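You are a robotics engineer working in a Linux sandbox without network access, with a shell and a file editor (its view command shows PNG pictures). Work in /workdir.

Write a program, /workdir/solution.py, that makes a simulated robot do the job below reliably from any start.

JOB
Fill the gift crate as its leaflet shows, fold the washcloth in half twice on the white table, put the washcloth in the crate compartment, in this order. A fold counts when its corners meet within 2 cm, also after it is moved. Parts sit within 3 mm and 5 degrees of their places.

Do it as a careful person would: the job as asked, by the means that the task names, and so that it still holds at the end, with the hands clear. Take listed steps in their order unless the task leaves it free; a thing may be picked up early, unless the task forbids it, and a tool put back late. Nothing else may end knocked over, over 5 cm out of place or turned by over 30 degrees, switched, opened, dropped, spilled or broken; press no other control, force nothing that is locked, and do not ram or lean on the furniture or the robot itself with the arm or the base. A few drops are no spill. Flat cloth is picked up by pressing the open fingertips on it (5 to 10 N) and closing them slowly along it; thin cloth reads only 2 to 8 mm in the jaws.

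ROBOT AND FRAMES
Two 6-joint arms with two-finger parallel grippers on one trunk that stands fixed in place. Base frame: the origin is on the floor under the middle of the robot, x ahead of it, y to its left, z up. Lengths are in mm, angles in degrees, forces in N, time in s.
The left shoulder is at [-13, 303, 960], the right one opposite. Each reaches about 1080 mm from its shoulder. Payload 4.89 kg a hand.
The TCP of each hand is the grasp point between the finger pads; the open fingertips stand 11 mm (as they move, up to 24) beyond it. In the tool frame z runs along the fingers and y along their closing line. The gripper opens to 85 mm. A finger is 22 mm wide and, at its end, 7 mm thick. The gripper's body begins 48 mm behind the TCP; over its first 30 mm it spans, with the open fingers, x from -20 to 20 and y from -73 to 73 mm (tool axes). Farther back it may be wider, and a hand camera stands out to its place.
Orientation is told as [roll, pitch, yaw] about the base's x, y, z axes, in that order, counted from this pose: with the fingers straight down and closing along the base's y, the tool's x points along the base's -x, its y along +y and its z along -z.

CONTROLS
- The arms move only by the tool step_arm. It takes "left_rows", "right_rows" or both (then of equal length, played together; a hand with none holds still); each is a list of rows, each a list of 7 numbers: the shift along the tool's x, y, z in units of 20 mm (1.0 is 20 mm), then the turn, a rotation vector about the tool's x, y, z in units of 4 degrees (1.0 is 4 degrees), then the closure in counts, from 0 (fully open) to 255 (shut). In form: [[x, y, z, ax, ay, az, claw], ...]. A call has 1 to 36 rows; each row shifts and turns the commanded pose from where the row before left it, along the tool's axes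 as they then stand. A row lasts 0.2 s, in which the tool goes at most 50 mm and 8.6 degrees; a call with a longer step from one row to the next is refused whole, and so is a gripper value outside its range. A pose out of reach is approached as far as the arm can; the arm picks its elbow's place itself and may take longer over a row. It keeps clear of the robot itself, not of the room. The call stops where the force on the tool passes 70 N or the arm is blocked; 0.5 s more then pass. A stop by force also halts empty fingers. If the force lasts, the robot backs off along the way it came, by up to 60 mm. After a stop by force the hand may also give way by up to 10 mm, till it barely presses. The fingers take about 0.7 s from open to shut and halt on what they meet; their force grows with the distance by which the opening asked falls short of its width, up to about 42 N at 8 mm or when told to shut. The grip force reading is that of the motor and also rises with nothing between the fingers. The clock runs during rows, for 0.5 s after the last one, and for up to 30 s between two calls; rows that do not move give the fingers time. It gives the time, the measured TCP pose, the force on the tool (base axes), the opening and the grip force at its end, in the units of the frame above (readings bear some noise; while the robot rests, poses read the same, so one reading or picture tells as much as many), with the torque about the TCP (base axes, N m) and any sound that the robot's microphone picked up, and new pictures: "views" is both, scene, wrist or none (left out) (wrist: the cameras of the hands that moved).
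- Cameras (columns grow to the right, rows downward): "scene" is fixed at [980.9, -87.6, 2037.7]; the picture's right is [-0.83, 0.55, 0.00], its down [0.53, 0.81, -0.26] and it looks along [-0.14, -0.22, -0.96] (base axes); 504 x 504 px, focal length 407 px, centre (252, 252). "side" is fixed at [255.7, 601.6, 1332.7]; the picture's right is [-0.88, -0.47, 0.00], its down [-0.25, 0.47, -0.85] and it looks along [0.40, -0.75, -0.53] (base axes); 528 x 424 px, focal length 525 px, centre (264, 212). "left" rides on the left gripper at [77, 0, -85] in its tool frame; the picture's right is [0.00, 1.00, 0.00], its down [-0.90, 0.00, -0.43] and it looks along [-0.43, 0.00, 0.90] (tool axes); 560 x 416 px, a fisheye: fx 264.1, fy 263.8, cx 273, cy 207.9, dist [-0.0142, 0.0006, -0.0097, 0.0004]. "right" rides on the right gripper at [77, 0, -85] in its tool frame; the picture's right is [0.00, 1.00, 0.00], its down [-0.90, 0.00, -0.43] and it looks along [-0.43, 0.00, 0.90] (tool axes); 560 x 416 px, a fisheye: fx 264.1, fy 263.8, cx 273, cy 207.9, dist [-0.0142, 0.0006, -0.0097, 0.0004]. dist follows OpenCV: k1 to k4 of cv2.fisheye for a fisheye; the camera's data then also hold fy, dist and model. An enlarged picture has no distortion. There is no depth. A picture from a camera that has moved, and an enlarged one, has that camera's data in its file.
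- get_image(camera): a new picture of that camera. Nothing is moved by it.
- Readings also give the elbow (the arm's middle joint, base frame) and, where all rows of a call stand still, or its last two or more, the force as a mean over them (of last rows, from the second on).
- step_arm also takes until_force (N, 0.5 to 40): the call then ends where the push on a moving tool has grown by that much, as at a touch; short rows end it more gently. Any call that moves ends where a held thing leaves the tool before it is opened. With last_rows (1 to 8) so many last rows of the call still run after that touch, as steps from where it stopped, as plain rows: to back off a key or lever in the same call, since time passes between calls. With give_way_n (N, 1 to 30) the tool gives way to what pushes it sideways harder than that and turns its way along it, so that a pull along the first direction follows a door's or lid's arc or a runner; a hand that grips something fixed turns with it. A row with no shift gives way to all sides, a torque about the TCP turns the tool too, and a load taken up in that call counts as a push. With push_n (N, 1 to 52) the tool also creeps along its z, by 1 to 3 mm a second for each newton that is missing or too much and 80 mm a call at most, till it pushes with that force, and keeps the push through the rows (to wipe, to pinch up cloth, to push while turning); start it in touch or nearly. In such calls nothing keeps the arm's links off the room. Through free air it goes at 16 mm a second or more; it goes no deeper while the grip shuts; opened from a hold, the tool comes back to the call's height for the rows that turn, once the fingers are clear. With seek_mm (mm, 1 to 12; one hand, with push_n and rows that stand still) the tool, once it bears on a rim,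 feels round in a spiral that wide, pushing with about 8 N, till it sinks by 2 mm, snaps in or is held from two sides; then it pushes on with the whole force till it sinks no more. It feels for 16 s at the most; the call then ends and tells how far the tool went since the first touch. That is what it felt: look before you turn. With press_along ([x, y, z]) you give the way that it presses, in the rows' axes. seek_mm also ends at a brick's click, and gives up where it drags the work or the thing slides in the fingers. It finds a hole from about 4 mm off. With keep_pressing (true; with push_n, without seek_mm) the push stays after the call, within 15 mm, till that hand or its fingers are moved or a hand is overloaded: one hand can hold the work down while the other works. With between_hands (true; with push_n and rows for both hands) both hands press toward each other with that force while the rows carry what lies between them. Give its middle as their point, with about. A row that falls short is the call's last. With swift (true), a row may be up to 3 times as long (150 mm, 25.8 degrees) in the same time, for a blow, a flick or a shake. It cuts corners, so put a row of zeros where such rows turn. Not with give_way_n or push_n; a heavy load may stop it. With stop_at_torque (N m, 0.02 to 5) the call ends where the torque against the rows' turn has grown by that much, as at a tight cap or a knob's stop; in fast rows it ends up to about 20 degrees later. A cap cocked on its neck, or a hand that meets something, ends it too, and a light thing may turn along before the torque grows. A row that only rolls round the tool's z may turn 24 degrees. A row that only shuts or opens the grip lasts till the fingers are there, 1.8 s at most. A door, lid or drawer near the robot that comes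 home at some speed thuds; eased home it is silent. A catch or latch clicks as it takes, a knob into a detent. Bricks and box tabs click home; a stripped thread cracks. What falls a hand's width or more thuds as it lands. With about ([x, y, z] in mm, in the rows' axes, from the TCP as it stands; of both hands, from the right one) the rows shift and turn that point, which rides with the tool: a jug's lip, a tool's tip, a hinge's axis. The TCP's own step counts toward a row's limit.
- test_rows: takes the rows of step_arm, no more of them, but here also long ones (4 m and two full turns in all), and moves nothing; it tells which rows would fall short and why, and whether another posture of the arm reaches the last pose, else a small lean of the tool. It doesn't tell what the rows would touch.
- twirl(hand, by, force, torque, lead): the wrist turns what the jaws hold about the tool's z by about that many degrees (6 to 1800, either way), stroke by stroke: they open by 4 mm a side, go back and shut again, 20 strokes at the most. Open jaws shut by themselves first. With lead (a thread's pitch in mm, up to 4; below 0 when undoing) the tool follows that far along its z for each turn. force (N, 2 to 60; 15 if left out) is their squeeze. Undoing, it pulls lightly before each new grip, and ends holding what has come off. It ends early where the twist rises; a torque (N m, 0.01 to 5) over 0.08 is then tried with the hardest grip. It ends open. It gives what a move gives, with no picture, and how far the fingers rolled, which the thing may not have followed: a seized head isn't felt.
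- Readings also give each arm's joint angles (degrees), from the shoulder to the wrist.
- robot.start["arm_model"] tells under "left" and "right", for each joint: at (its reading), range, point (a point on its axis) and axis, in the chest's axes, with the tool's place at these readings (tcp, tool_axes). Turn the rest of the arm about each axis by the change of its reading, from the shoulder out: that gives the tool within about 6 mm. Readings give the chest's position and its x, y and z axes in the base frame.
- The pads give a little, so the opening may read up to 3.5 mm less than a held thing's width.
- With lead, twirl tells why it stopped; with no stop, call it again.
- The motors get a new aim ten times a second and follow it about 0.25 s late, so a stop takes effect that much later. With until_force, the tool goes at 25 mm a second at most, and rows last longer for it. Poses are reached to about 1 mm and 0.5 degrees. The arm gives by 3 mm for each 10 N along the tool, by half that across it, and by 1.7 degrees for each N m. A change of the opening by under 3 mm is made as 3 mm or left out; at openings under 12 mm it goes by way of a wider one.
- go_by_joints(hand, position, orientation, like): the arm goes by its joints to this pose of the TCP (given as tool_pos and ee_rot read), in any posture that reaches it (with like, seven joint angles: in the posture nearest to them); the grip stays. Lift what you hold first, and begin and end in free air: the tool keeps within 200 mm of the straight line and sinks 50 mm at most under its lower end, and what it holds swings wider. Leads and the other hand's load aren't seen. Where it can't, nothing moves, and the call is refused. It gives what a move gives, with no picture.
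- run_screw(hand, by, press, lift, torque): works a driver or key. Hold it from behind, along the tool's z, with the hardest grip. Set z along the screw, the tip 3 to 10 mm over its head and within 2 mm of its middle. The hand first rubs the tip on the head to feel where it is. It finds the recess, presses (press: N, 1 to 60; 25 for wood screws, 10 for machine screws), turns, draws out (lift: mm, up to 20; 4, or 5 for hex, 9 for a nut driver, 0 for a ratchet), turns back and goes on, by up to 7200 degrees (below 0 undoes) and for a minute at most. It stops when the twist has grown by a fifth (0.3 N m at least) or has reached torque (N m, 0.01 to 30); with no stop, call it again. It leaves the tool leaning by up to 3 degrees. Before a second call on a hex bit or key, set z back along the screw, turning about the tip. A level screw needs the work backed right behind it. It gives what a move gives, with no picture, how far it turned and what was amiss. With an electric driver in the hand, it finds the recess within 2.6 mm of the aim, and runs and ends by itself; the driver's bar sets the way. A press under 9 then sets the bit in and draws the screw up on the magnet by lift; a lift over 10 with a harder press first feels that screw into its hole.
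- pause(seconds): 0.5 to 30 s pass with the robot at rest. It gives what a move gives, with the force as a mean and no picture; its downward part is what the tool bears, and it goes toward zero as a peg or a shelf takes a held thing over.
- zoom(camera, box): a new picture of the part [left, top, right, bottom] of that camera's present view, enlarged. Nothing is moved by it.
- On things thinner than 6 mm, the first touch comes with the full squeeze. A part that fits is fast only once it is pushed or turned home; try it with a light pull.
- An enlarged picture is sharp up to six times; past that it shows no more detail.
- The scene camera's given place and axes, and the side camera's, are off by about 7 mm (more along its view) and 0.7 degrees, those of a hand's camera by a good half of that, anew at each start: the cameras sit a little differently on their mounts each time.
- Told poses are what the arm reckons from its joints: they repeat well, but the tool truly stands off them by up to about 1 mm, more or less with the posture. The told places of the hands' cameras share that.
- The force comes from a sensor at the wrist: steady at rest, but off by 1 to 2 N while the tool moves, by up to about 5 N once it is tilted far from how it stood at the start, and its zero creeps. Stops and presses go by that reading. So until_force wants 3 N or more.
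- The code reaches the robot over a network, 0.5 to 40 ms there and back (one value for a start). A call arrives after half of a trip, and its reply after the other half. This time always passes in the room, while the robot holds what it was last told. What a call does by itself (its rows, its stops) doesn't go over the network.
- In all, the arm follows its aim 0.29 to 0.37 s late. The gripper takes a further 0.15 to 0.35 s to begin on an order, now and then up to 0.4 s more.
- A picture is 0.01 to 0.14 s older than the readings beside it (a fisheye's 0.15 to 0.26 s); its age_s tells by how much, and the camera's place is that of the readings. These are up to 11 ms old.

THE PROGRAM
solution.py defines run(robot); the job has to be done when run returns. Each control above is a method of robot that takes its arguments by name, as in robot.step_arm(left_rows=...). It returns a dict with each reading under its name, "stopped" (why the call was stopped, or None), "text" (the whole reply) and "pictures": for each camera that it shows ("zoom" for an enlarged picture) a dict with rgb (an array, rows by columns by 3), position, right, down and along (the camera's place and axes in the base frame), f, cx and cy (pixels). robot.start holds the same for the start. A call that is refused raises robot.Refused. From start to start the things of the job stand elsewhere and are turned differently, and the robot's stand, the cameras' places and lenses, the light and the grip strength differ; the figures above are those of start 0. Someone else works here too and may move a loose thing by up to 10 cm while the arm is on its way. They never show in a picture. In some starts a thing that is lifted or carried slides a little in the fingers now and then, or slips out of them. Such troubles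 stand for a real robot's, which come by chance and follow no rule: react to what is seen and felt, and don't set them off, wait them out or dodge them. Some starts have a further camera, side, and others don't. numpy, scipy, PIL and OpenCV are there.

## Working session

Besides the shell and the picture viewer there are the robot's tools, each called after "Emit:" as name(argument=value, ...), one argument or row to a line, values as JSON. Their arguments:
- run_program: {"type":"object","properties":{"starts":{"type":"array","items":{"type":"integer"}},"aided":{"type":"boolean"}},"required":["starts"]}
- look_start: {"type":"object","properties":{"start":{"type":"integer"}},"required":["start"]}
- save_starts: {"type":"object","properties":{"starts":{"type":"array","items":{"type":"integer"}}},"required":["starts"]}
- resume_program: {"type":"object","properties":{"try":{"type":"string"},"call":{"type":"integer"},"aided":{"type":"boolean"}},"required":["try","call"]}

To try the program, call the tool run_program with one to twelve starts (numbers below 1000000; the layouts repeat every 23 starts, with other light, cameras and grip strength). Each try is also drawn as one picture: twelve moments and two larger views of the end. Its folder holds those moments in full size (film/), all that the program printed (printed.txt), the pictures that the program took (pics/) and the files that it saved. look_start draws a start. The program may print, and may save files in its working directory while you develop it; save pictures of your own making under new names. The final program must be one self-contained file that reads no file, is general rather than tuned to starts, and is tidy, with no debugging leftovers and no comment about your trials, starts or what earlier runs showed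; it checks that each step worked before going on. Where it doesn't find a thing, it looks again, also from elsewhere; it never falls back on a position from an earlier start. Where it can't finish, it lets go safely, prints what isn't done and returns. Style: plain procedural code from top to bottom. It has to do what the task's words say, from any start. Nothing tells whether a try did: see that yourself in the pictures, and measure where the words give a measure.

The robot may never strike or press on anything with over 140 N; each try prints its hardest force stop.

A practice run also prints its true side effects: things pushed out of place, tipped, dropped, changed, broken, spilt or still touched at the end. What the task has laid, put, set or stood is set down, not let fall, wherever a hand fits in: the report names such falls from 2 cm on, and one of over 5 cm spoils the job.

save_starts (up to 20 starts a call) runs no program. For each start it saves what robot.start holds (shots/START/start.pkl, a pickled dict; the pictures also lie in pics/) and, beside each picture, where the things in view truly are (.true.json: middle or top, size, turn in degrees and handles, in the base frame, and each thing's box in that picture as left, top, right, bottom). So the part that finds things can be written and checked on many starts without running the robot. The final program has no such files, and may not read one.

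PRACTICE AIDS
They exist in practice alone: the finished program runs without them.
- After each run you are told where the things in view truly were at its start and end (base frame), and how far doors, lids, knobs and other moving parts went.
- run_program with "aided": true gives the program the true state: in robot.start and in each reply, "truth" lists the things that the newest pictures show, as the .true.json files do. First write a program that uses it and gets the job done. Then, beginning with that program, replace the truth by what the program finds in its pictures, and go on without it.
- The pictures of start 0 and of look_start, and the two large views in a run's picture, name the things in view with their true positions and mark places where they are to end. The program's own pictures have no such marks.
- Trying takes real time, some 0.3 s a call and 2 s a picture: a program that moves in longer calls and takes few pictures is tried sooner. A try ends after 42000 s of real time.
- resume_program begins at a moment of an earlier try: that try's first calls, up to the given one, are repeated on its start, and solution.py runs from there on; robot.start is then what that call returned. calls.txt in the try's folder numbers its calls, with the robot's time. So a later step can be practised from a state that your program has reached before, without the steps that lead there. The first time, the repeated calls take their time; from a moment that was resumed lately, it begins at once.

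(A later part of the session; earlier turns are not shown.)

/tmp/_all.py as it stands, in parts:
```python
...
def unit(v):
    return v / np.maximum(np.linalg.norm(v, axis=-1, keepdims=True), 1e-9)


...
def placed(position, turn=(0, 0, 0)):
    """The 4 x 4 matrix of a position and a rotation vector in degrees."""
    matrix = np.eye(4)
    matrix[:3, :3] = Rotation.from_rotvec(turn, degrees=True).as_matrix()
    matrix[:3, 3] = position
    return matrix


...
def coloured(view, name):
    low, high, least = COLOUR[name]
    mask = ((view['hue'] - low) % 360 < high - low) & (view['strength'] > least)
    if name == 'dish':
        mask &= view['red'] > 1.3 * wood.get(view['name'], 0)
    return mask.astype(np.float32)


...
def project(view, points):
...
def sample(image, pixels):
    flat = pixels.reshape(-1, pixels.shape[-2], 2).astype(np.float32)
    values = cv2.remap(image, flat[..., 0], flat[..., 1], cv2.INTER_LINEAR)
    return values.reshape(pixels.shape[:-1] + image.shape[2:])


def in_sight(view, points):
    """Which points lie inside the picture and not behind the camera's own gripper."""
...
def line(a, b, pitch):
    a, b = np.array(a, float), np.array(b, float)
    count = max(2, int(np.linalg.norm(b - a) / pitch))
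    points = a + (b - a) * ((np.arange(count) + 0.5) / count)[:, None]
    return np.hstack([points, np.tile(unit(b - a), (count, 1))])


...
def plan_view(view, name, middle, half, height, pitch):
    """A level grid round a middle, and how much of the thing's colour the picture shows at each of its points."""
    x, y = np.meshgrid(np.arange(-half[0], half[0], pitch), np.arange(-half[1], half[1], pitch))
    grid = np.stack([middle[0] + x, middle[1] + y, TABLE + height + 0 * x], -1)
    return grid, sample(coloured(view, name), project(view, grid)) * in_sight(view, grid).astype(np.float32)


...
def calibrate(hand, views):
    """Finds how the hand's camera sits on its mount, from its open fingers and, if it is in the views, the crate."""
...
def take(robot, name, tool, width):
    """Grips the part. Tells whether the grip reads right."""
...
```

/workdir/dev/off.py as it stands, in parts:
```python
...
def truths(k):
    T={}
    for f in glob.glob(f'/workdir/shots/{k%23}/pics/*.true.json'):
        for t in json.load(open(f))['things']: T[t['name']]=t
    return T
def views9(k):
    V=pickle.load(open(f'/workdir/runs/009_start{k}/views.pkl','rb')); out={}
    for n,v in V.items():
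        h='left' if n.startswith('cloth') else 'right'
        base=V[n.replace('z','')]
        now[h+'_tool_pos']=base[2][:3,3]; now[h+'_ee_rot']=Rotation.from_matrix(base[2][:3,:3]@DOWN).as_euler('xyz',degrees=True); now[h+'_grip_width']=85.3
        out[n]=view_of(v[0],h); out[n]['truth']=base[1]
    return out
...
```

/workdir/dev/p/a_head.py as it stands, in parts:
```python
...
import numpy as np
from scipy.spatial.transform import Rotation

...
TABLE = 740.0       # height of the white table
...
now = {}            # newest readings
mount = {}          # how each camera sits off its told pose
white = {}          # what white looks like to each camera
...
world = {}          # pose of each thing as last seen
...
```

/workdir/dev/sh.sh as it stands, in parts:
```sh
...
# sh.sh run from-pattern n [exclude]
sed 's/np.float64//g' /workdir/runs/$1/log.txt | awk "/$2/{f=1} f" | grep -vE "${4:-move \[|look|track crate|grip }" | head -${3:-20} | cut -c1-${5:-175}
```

View /tmp/c.png

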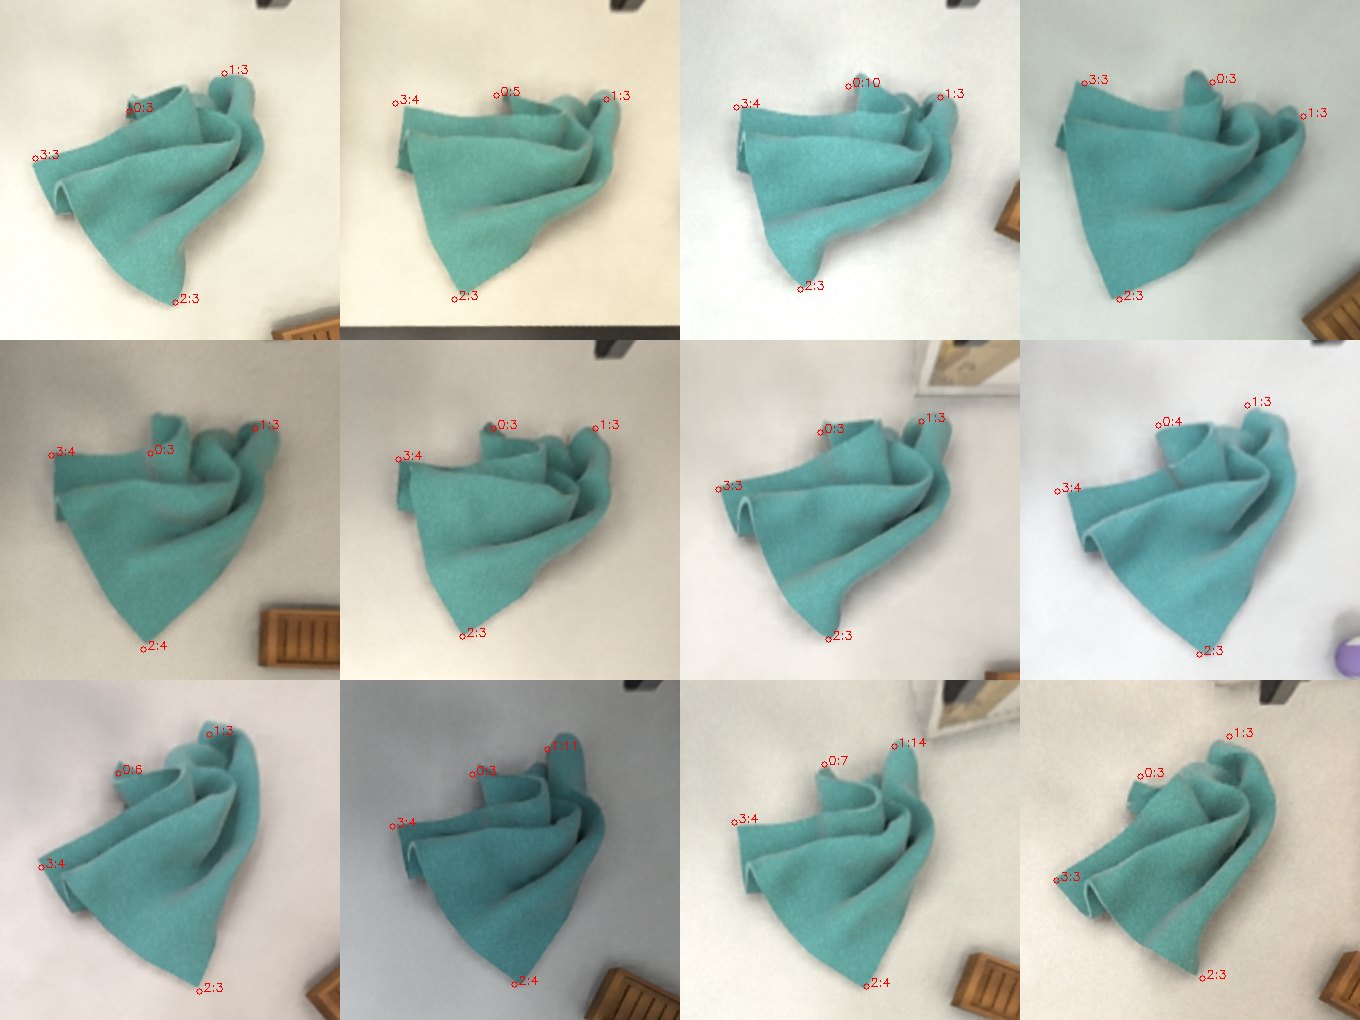

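```bash
cd /workdir/runs; for r in 008_start161 008_start92 008_start46; do echo == $r; sed 's/np.float64//g' $r/log.txt | head -24 | cut -c1-190; done; grep -l "left the" 00[5-8]*/log.txt; ls 008_start161 008_start161/pics | head -50
```

```text
== 008_start161
0.0 VAR {'roll': -25, 'bias': 1, 'sh': 0, 'rel': 45, 'f2': 68, 'T': 'bd'}
3.1 l aim [798.8 183.1 950. ] at [798.8, 183.4, 949.8] [-0.3, -0.1, -94.4] F [-0.1, -0.1, 0.1] w 85.3  n 12 real 6
3.1 r aim [ 674.8 -134.7  950. ] at [675.1, -134.0, 949.6] [0.1, 0.2, 10.6] F [0.1, 0.1, 0.5] w 85.3  n 12 real 6
6.2 l aim [858.8 123.1 837.3] at [857.8, 123.2, 839.4] [-0.4, 0.1, 173.0] F [0.3, 0.8, 0.4] w 44.3  n 12 real 6
6.2 r aim [734.8 -14.7 837.3] at [734.9, -14.8, 837.0] [0.0, 0.1, 21.3] F [-0.1, 0.2, 0.3] w 43.6  n 12 real 6
7.5 l aim [858.8 123.1 770.3] at [857.9, 123.1, 771.6] [-0.4, 0.1, 173.2] F [0.0, 0.7, 0.4] w 44.3  n 3 real 6
7.5 r aim [734.8 -14.7 770.3] at [735.0, -14.7, 770.3] [0.0, 0.1, 21.3] F [0.0, 0.1, 0.5] w 43.9  n 3 real 6
12.7 pinched left [858.0, 122.1, 766.7] [-0.3, -1.2, 7.2] 0.0 27.4 None
12.7 pinched right [735.2, -14.6, 766.3] [0.3, 0.5, 7.0] 4.0 37.9 None
13.8 l aim [858.  122.1 790.7] at [857.8, 123.5, 787.5] [-0.3, 0.2, 173.1] F [0.0, 0.1, -0.2] w 0.0  n 2 real 10
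13.8 r aim [735.2 -14.6 790.3] at [735.0, -14.5, 786.7] [-0.1, -0.1, 21.3] F [0.0, 0.3, -0.3] w 4.0  n 2 real 10
17.6 l aim [ 839.9  133.  1036.8] at [840.3, 133.4, 1036.8] [25.0, -0.2, -89.8] F [2.2, -0.8, 1.1] w 0.0  n 16 real 33
17.6 r aim [ 839.9 -113.  1036.8] at [840.5, -113.4, 1035.9] [-24.9, -0.2, 89.8] F [-1.3, -0.8, 0.6] w 4.0  n 16 real 33
21.3 l aim [599.9 133.  786.8] at [600.2, 131.7, 787.8] [25.0, -0.1, -89.9] F [2.1, -0.9, 1.6] w 0.0  n 15 real 35
21.3 r aim [ 599.9 -113.   786.8] at [600.2, -112.6, 787.1] [-24.8, -0.3, 90.1] F [-0.9, -1.0, 1.1] w 4.0  n 15 real 35
21.3    CLOTH laid [[852, 40, 743], [848, -129, 743], [611, -126, 762], [755, -134, 777]] open 0.41 top 779.0 {}
25.0 l aim [811.8  78.5 778.9] at [812.0, 78.5, 779.3] [4.9, 0.0, -89.7] F [0.0, -0.3, 0.8] w 0.0  n 15 real 42
25.0 r aim [ 806.  -167.5  778.9] at [805.9, -167.2, 778.6] [-4.9, -0.2, 89.9] F [-0.8, 0.2, -0.1] w 4.0  n 15 real 42
28.1 l aim [811.8  78.5 803.9] at [812.3, 78.6, 804.0] [4.9, 0.0, -89.7] F [0.8, 0.1, -0.2] w 29.9  n 3 real 12
28.1 r aim [ 806.  -167.5  803.9] at [806.1, -167.2, 803.3] [-4.9, -0.2, 89.9] F [-0.6, -0.1, -0.3] w 29.9  n 3 real 12
29.2 l aim [811.8  78.5 873.9] at [812.2, 78.5, 874.4] [4.9, 0.0, -89.7] F [0.0, -0.2, -0.3] w 29.9  n 2 real 7
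29.2 r aim [ 806.  -167.5  873.9] at [806.6, -167.2, 873.1] [-4.9, -0.2, 89.9] F [-0.2, 0.1, 0.0] w 29.9  n 2 real 7
32.0 l aim [580. 310. 980.] at [579.4, 309.5, 980.9] [0.0, -0.1, -44.8] F [0.0, 0.4, 0.0] w 29.9  n 11 real 7
32.0 r aim [ 660. -190.  930.] at [660.3, -190.2, 929.5] [0.0, 0.1, 0.1] F [0.1, 0.4, -0.2] w 29.9  n 11 real 7
== 008_start92
0.0 VAR {'roll': -10, 'bias': -1, 'sh': -9, 'rel': 45, 'f2': 68, 'T': 'eb'}
3.5 l aim [816.2 141.9 950. ] at [816.6, 140.9, 949.6] [0.0, -0.2, -62.6] F [0.4, -0.4, -0.3] w 85.3  n 9 real 6
3.5 r aim [ 679.9 -137.4  950. ] at [680.0, -138.3, 950.5] [0.0, 0.1, 3.2] F [-0.1, -0.3, 0.3] w 85.3  n 9 real 6
6.7 l aim [876.2  81.9 837.3] at [876.1, 81.2, 836.7] [-0.2, 0.0, -125.0] F [0.4, 0.1, -0.2] w 44.4  n 8 real 7
6.7 r aim [739.9 -17.4 837.3] at [740.0, -17.9, 837.7] [0.0, 0.3, 6.6] F [0.6, 0.2, 0.7] w 44.4  n 8 real 7
8.0 l aim [876.2  81.9 770.3] at [876.2, 81.9, 770.1] [-0.2, 0.0, -125.0] F [0.2, -0.2, -0.3] w 44.4  n 3 real 5
8.0 r aim [739.9 -17.4 770.3] at [740.0, -17.8, 770.2] [0.0, 0.3, 6.6] F [-0.1, 0.1, 0.0] w 44.4  n 3 real 5
13.7 pinched left [877.0, 81.6, 766.8] [-1.3, 0.4, 6.1] 3.6 32.4 None
13.7 pinched right [741.0, -17.7, 766.9] [-0.6, -2.1, 7.4] 4.3 31.7 None
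14.8 l aim [877.   81.6 790.8] at [876.3, 81.5, 786.2] [-0.2, 0.0, -125.4] F [0.1, 0.1, -0.6] w 3.6  n 2 real 15
14.8 r aim [741.  -17.7 790.9] at [739.9, -17.8, 787.3] [-0.1, 0.2, 6.6] F [0.2, -0.3, -0.4] w 4.3  n 2 real 15
18.6 l aim [ 839.9  133.  1036.8] at [838.9, 133.4, 1037.0] [25.1, -0.1, -90.0] F [0.8, -1.1, -0.3] w 2.4  n 15 real 39
18.6 r aim [ 839.9 -113.  1036.8] at [839.6, -113.7, 1037.0] [-25.2, -0.1, 90.0] F [-2.1, -0.6, -2.4] w 4.3  n 15 real 39
22.2 l aim [599.9 133.  786.8] at [599.9, 132.8, 786.7] [25.2, -0.1, -90.0] F [1.3, -0.8, -0.3] w 2.4  n 15 real 43
22.2 r aim [ 599.9 -113.   786.8] at [600.1, -113.9, 786.6] [-25.3, -0.1, 90.0] F [-0.5, -0.4, -1.8] w 4.3  n 15 real 43
22.2    CLOTH laid [[835, 141, 743], [829, -137, 743], [612, -128, 764], [621, 121, 743]] open 0.81 top 781.0 {}
25.8 l aim [793.6 116.  778.9] at [794.3, 115.4, 779.9] [5.3, -0.2, -89.8] F [-0.7, -1.0, 0.8] w 2.4  n 14 real 39
25.8 r aim [ 788.3 -130.   778.9] at [789.3, -130.1, 779.3] [-5.3, -0.3, 90.0] F [-0.4, -0.1, 0.4] w 4.3  n 14 real 39
29.0 l aim [793.6 116.  803.9] at [794.0, 115.7, 804.6] [5.3, -0.2, -89.8] F [0.0, -0.2, -0.8] w 30.4  n 3 real 13
29.0 r aim [ 788.3 -130.   803.9] at [788.6, -129.7, 804.2] [-5.3, -0.2, 90.1] F [-0.6, -0.6, -0.1] w 30.4  n 3 real 13
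30.1 l aim [793.6 116.  873.9] at [793.8, 115.8, 873.9] [5.3, -0.2, -89.8] F [0.4, -0.2, -1.0] w 30.4  n 2 real 6
30.1 r aim [ 788.3 -130.   873.9] at [788.2, -130.5, 873.9] [-5.3, -0.3, 90.0] F [-0.3, -0.8, -0.7] w 30.4  n 2 real 6
33.0 l aim [580. 310. 980.] at [579.0, 309.2, 979.0] [0.2, -0.4, -45.0] F [-0.1, -0.6, -0.3] w 30.4  n 11 real 5
33.0 r aim [ 660. -190.  930.] at [659.9, -190.7, 930.5] [0.3, -0.3, 0.0] F [0.8, 0.0, -0.3] w 30.4  n 11 real 5
== 008_start46
0.0 VAR {'roll': -10, 'bias': -1, 'sh': 0, 'rel': 0, 'f2': 68, 'T': 'cf'}
3.0 l aim [803.8 142.5 950. ] at [803.2, 143.0, 950.3] [0.0, -0.1, -78.6] F [0.1, -0.4, -0.5] w 85.2  n 10 real 8
3.0 r aim [ 688.7 -149.5  950. ] at [688.6, -149.3, 950.3] [-0.1, 0.0, 32.6] F [-0.3, -0.3, -0.3] w 85.2  n 10 real 8
5.6 l aim [863.8  82.5 837.3] at [863.6, 82.6, 836.8] [-0.1, 0.2, -157.1] F [0.0, -0.1, -0.3] w 44.0  n 10 real 6
5.6 r aim [748.7 -29.5 837.3] at [748.2, -29.5, 837.3] [0.2, 0.0, 65.3] F [-0.5, 0.3, 0.0] w 44.0  n 10 real 6
6.9 l aim [863.8  82.5 770.3] at [863.5, 82.7, 769.8] [-0.1, 0.2, -157.0] F [0.1, -0.1, -0.2] w 44.0  n 3 real 6
6.9 r aim [748.7 -29.5 770.3] at [748.5, -29.1, 770.2] [0.2, 0.0, 65.2] F [-0.1, 0.6, -0.2] w 44.4  n 3 real 6
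11.5 pinched left [864.5, 81.8, 767.3] [-0.5, -0.5, 6.5] 4.8 20.6 None
11.5 pinched right [748.9, -29.4, 767.4] [1.0, -0.1, 7.0] 4.4 20.4 None
12.6 l aim [864.5  81.8 791.3] at [863.6, 82.4, 786.8] [0.2, 0.0, -157.1] F [0.1, 0.2, -0.2] w 4.8  n 2 real 13
12.6 r aim [748.9 -29.4 791.4] at [748.7, -29.6, 787.7] [0.1, -0.2, 65.1] F [0.1, 0.3, -0.7] w 4.4  n 2 real 13
15.9 l aim [ 839.9  133.  1036.8] at [839.8, 132.0, 1036.9] [25.0, 0.2, -89.8] F [-0.9, -0.8, -1.8] w 4.8  n 13 real 32
15.9 r aim [ 839.9 -113.  1036.8] at [840.0, -112.2, 1037.2] [-24.7, 0.3, 90.1] F [0.2, -0.2, -1.2] w 4.4  n 13 real 32
19.6 l aim [599.9 133.  786.8] at [599.9, 132.1, 788.4] [25.0, 0.2, -89.8] F [-0.6, 0.0, -1.3] w 4.8  n 15 real 40
19.6 r aim [ 599.9 -113.   786.8] at [600.1, -113.1, 787.4] [-24.8, 0.3, 90.1] F [0.6, -0.3, 0.5] w 4.4  n 15 real 40
19.6    CLOTH laid [[835, 148, 743], [842, -128, 743], [609, -130, 765], [609, 143, 768]] open 0.88 top 781.0 {}
23.2 l aim [794.3 133.  778.9] at [794.4, 132.5, 780.3] [4.8, 0.2, -90.0] F [-0.1, -0.1, -0.4] w 4.8  n 15 real 41
23.2 r aim [ 800.5 -113.   778.9] at [800.8, -112.6, 780.3] [-5.0, 0.2, 90.2] F [-0.5, -0.1, 0.1] w 4.4  n 15 real 41
26.4 l aim [794.3 133.  803.9] at [794.6, 132.7, 805.0] [4.8, 0.2, -90.0] F [0.1, 0.1, -0.8] w 29.6  n 3 real 10
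26.4 r aim [ 800.5 -113.   803.9] at [800.8, -112.8, 804.8] [-5.0, 0.2, 90.2] F [0.0, 0.2, -1.0] w 30.4  n 3 real 10
27.4 l aim [794.3 133.  873.9] at [794.5, 132.7, 875.7] [4.8, 0.2, -90.0] F [-0.2, 0.0, -1.0] w 29.6  n 2 real 5
27.4 r aim [ 800.5 -113.   873.9] at [801.0, -112.5, 874.7] [-5.0, 0.2, 90.2] F [-0.1, -0.2, -0.7] w 30.4  n 2 real 5
30.4 l aim [580. 310. 980.] at [579.2, 308.8, 981.9] [0.1, 0.2, -45.0] F [0.1, 0.1, -0.2] w 29.6  n 11 real 5
30.4 r aim [ 660. -190.  930.] at [660.5, -189.8, 930.6] [-0.2, 0.1, 0.0] F [0.1, 0.9, 0.1] w 30.4  n 11 real 5
006_start7/log.txt
008_start161:
calls.txt
film
film.png
log.txt
pics
printed.txt
solution.py

008_start161/pics:
000_left.json
000_left.png
000_right.json
000_right.png
000_scene.json
000_scene.png
000_side.json
000_side.png
001_zoom.json
001_zoom.png
006_left.json
006_left.png
006_right.json
006_right.png
012_zoom.json
012_zoom.png
013_left.json
013_left.png
013_right.json
013_right.png
017_left.json
017_left.png
017_right.json
017_right.png
020_zoom.json
020_zoom.png
023_right.json
023_right.png
026_right.json
026_right.png
027_zoom.json
027_zoom.png
031_right.json
031_right.png
033_zoom.json
033_zoom.png
034_zoom.json
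034_zoom.png
038_right.json
038_right.png
```

```bash
cd /workdir/dev; cat > p/h_clothsee.py <<'E'

# ---------------------------------------------------------------- seeing the cloth

def outline_of(view, height):
    """The cloth's outline at that height over the table: counter-clockwise, with a point each millimetre."""
    grid, share = plan_view(view, 'cloth', world['crate'][:3, 3] + [-60, 300, 0], (300, 450), height, 1)
    mask = cv2.morphologyEx(np.uint8(cv2.GaussianBlur(share, (0, 0), 1) > 0.5), cv2.MORPH_OPEN, np.ones((5, 5)))
    contours = [each for each in cv2.findContours(mask, cv2.RETR_EXTERNAL, cv2.CHAIN_APPROX_NONE)[0] if cv2.contourArea(each) > 2000]
    if not contours:
        return None
    points = grid[0, 0, :2] + max(contours, key=cv2.contourArea)[::-1, 0]
    points = gaussian_filter1d(points, 1.5, axis=0, mode='wrap')
    length = np.cumsum(np.linalg.norm(points - np.roll(points, 1, axis=0), axis=1))
    along = np.arange(0, length[-1])
    return np.column_stack([*(np.interp(along, length, each, period=length[-1]) for each in points.T), 0 * along + TABLE + height])


def straight(points):
    """The line through a run of points: its middle, its direction, and how far the points stray from it."""
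    middle = points.mean(0)
    way = np.linalg.svd(points - middle, full_matrices=False)[2][0]
    return middle, way * np.sign(way @ (points[-1] - points[0])), np.std(np.cross(points - middle, way)[:, 2])


def corners_of(view):
    """The corners of the cloth's outline, with the edges toward either hand and a merit for being square and flat."""
    outline = outline_of(view, 4)
    if outline is None:
        return []
    ahead, behind = (unit(np.roll(outline, shift, axis=0) - outline) for shift in (-14, 14))
    sharpness = np.where(np.cross(ahead, behind)[:, 2] > 0, (ahead * behind).sum(1), -1)
    corners = []
    for index in np.flatnonzero((sharpness > -0.6) & (sharpness == maximum_filter1d(sharpness, 25, mode='wrap'))):
        runs = [outline.take(index + sign * np.arange(5, 36), axis=0, mode='wrap') for sign in (1, -1)]
        (a, right, stray), (b, left, other_stray) = map(straight, runs)
        if np.cross(right, left)[2] < 0.5:
            continue
        point = a + right * np.cross(b - a, left)[2] / np.cross(right, left)[2]
        inside = point + np.mgrid[6:42:2, 6:42:2].T @ np.array([right, left])
        shade = np.log(sample(view['tones'], project(view, inside))[..., 0])
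        flaws = [abs(right @ left) * 2, stray + other_stray, np.linalg.norm(point - outline[index]) / 5,
                 25 * np.hypot(*np.gradient(shade)).mean(), 5 * (1 - in_sight(view, point + 1.5 * (inside - point) - 14 * (right + left)).mean())]
        corners.append({'point': point, 'left': left, 'right': right, 'merit': -sum(flaws), 'flaws': flaws})
    return corners
E
sed -i 's/^from scipy.spatial.transform import Rotation/from scipy.ndimage import gaussian_filter1d, maximum_filter1d\n&/' p/a_head.py
cat >> off.py <<'E'
def cloth_true():
    return next((t for t in now.get('truth',[]) if t['name']=='washcloth'),None)
def top_view(v,c,half=170,z=744,s=1.0):
    g=np.arange(-half,half,1/s); X,Y=np.meshgrid(c[0]-g,c[1]-g,indexing='ij')
    im=sample(v['rgb'],project(v,np.stack([X,Y,X*0+z],-1))).copy()
    return im,(lambda p:(int((c[1]-p[1]+half)*s),int((c[0]-p[0]+half)*s)))
def sheet(ims,cols,out='/tmp/c.png'):
    ims=list(ims)
    while len(ims)%cols: ims.append(ims[0]*0)
    cv2.imwrite(out,np.vstack([np.hstack(ims[i:i+cols]) for i in range(0,len(ims),cols)])[...,::-1])
def mark(im,uv,v,t=None):
    for k in corners_of(v):
        for e,col in (('left',(0,0,255)),('right',(255,255,0))): cv2.line(im,uv(k['point']),uv(k['point']+30*k[e]),col,1)
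        cv2.putText(im,'%.1f'%-k['merit'],uv(k['point']-14*(k['left']+k['right'])),0,0.45,(0,0,0))
    for i,p in enumerate(t['own_corners'] if t else []): cv2.circle(im,uv(p),3,(255,0,0),1)
E
cat > /tmp/t1.py <<'E'
exec(open('/workdir/dev/off.py').read())
ims=[]
for k in range(12):
    white.clear(); mount.clear(); V=views9(k); v=V['cloth0']
    T=truths(k); t=T['gift crate']; world['crate']=placed([*t.get('centre',t.get('top'))[:2],740])
    calibrate('left',[v])
    t=[t for t in v['truth'] if t['name']=='washcloth'][0]
    im,uv=top_view(v,t['centre']); mark(im,uv,v,t); ims.append(im)
    m=coloured(v,'cloth')>0
    print(k,np.percentile(v['strength'][m],[10,50,90]),np.percentile(v['hue'][m]%360,[2,50,98]),[(np.array(c['point']-t['own_corners'][i])[:2].round(1).tolist(),np.round(c['flaws'],1).tolist()) for i in (2,3) for c in corners_of(v) if np.linalg.norm(c['point']-t['own_corners'][i])<15])
sheet(ims,4)
E
python3 /tmp/t1.py
```

```text
Traceback (most recent call last):
  File "/tmp/t1.py", line 5, in <module>
    T=truths(k); t=T['gift crate']; world['crate']=placed([*t.get('centre',t.get('top'))[:2],740])
                   ~^^^^^^^^^^^^^^
KeyError: 'gift crate'
```

View /tmp/c.png

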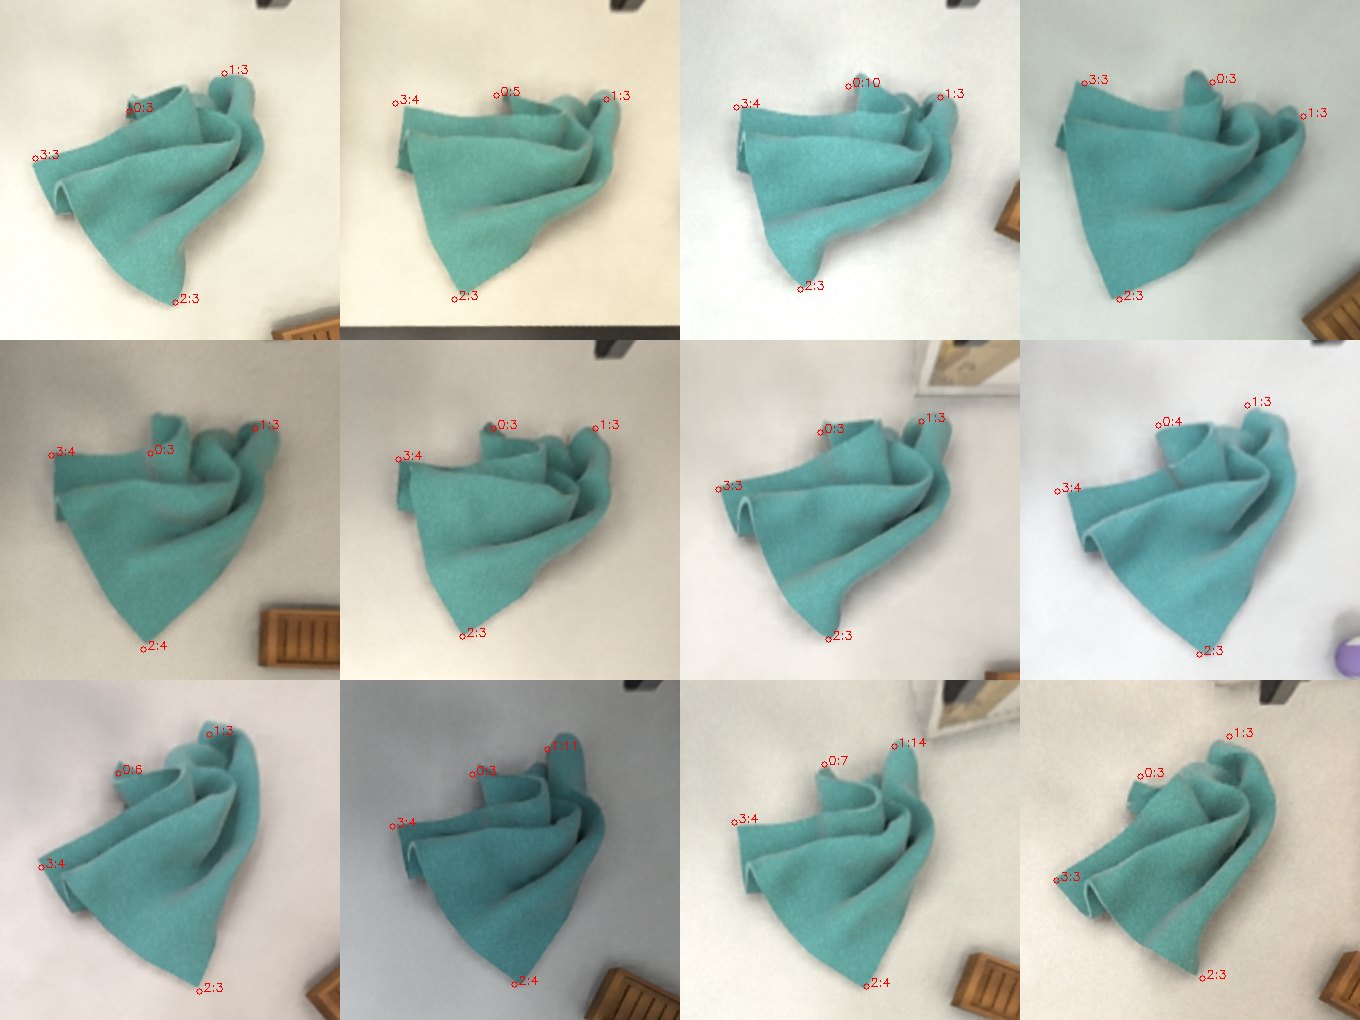

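```bash
cd /workdir/dev; sed -i "s/t=T\['gift crate'\]; world\['crate'\]=placed(\[\*t.get('centre',t.get('top'))\[:2\],740\])/t=T['white table']['top']; world['crate']=placed([t[0]-105,t[1]-195,740])/" /tmp/t1.py; python3 /tmp/t1.py
```

```text
0 [0.33 0.46 0.5 ] [175.3  178.92 182.93] [([-5.4, -5.7], [0.5, 0.9, 1.1, 0.2, 0.0]), ([-5.2, -1.4], [0.2, 0.4, 0.6, 0.5, 0.0])]
1 [0.34 0.47 0.49] [174.71 178.04 181.94] [([-2.5, -3.4], [0.2, 0.2, 0.5, 0.2, 0.0]), ([-3.2, -3.6], [0.1, 0.4, 0.5, 0.3, 0.0])]
2 [0.33 0.49 0.52] [172.66 176.58 178.68] [([-7.8, -6.8], [0.8, 1.2, 1.6, 0.2, 0.0]), ([-1.6, -4.3], [0.1, 0.5, 0.4, 0.3, 0.0])]
3 [0.36 0.5  0.53] [175.45 177.35 178.5 ] [([-1.1, -1.7], [0.1, 0.2, 0.5, 0.2, 0.0]), ([0.1, -3.2], [0.1, 0.5, 0.6, 0.2, 0.0])]
4 [0.35 0.5  0.52] [173.74 177.29 180.76] [([-0.7, -4.0], [0.0, 0.3, 0.6, 0.1, 0.0]), ([-1.4, -1.8], [0.1, 0.7, 0.3, 0.3, 0.0])]
5 [0.36 0.5  0.52] [175.03 177.04 179.  ] [([-0.0, -1.2], [0.1, 0.2, 0.6, 0.1, 0.0]), ([1.7, -2.0], [0.2, 0.6, 0.4, 0.3, 0.0])]
6 [0.33 0.49 0.53] [173.7  176.86 178.21] [([-4.5, -4.9], [1.0, 1.0, 1.6, 0.2, 0.0]), ([2.5, -1.0], [0.2, 0.6, 0.6, 0.7, 0.0])]
7 [0.34 0.49 0.52] [174.31 176.92 177.92] [([-1.7, -1.1], [0.1, 0.4, 0.6, 0.1, 0.0]), ([0.7, -2.3], [0.2, 0.5, 0.6, 0.4, 0.0])]
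8 [0.35 0.5  0.52] [173.77 177.65 180.14] [([0.3, 0.6], [0.2, 0.2, 0.6, 0.1, 0.0]), ([1.3, -0.1], [0.2, 0.3, 0.6, 0.5, 0.0])]
9 [0.35 0.51 0.53] [175.34 177.94 179.62] [([2.2, -3.7], [0.0, 0.2, 0.4, 0.2, 0.0]), ([2.2, -2.1], [0.2, 0.5, 0.5, 0.7, 0.0])]
10 [0.35 0.49 0.52] [173.63 176.93 179.66] [([0.3, 0.3], [0.1, 0.1, 0.6, 0.2, 0.0]), ([0.4, -2.2], [0.1, 0.5, 0.3, 0.3, 0.0])]
11 [0.32 0.49 0.53] [173.72 177.92 182.82] [([-2.6, 0.9], [0.9, 0.4, 0.9, 0.2, 0.0]), ([0.2, 3.7], [0.2, 0.4, 0.8, 0.8, 0.0])]
```

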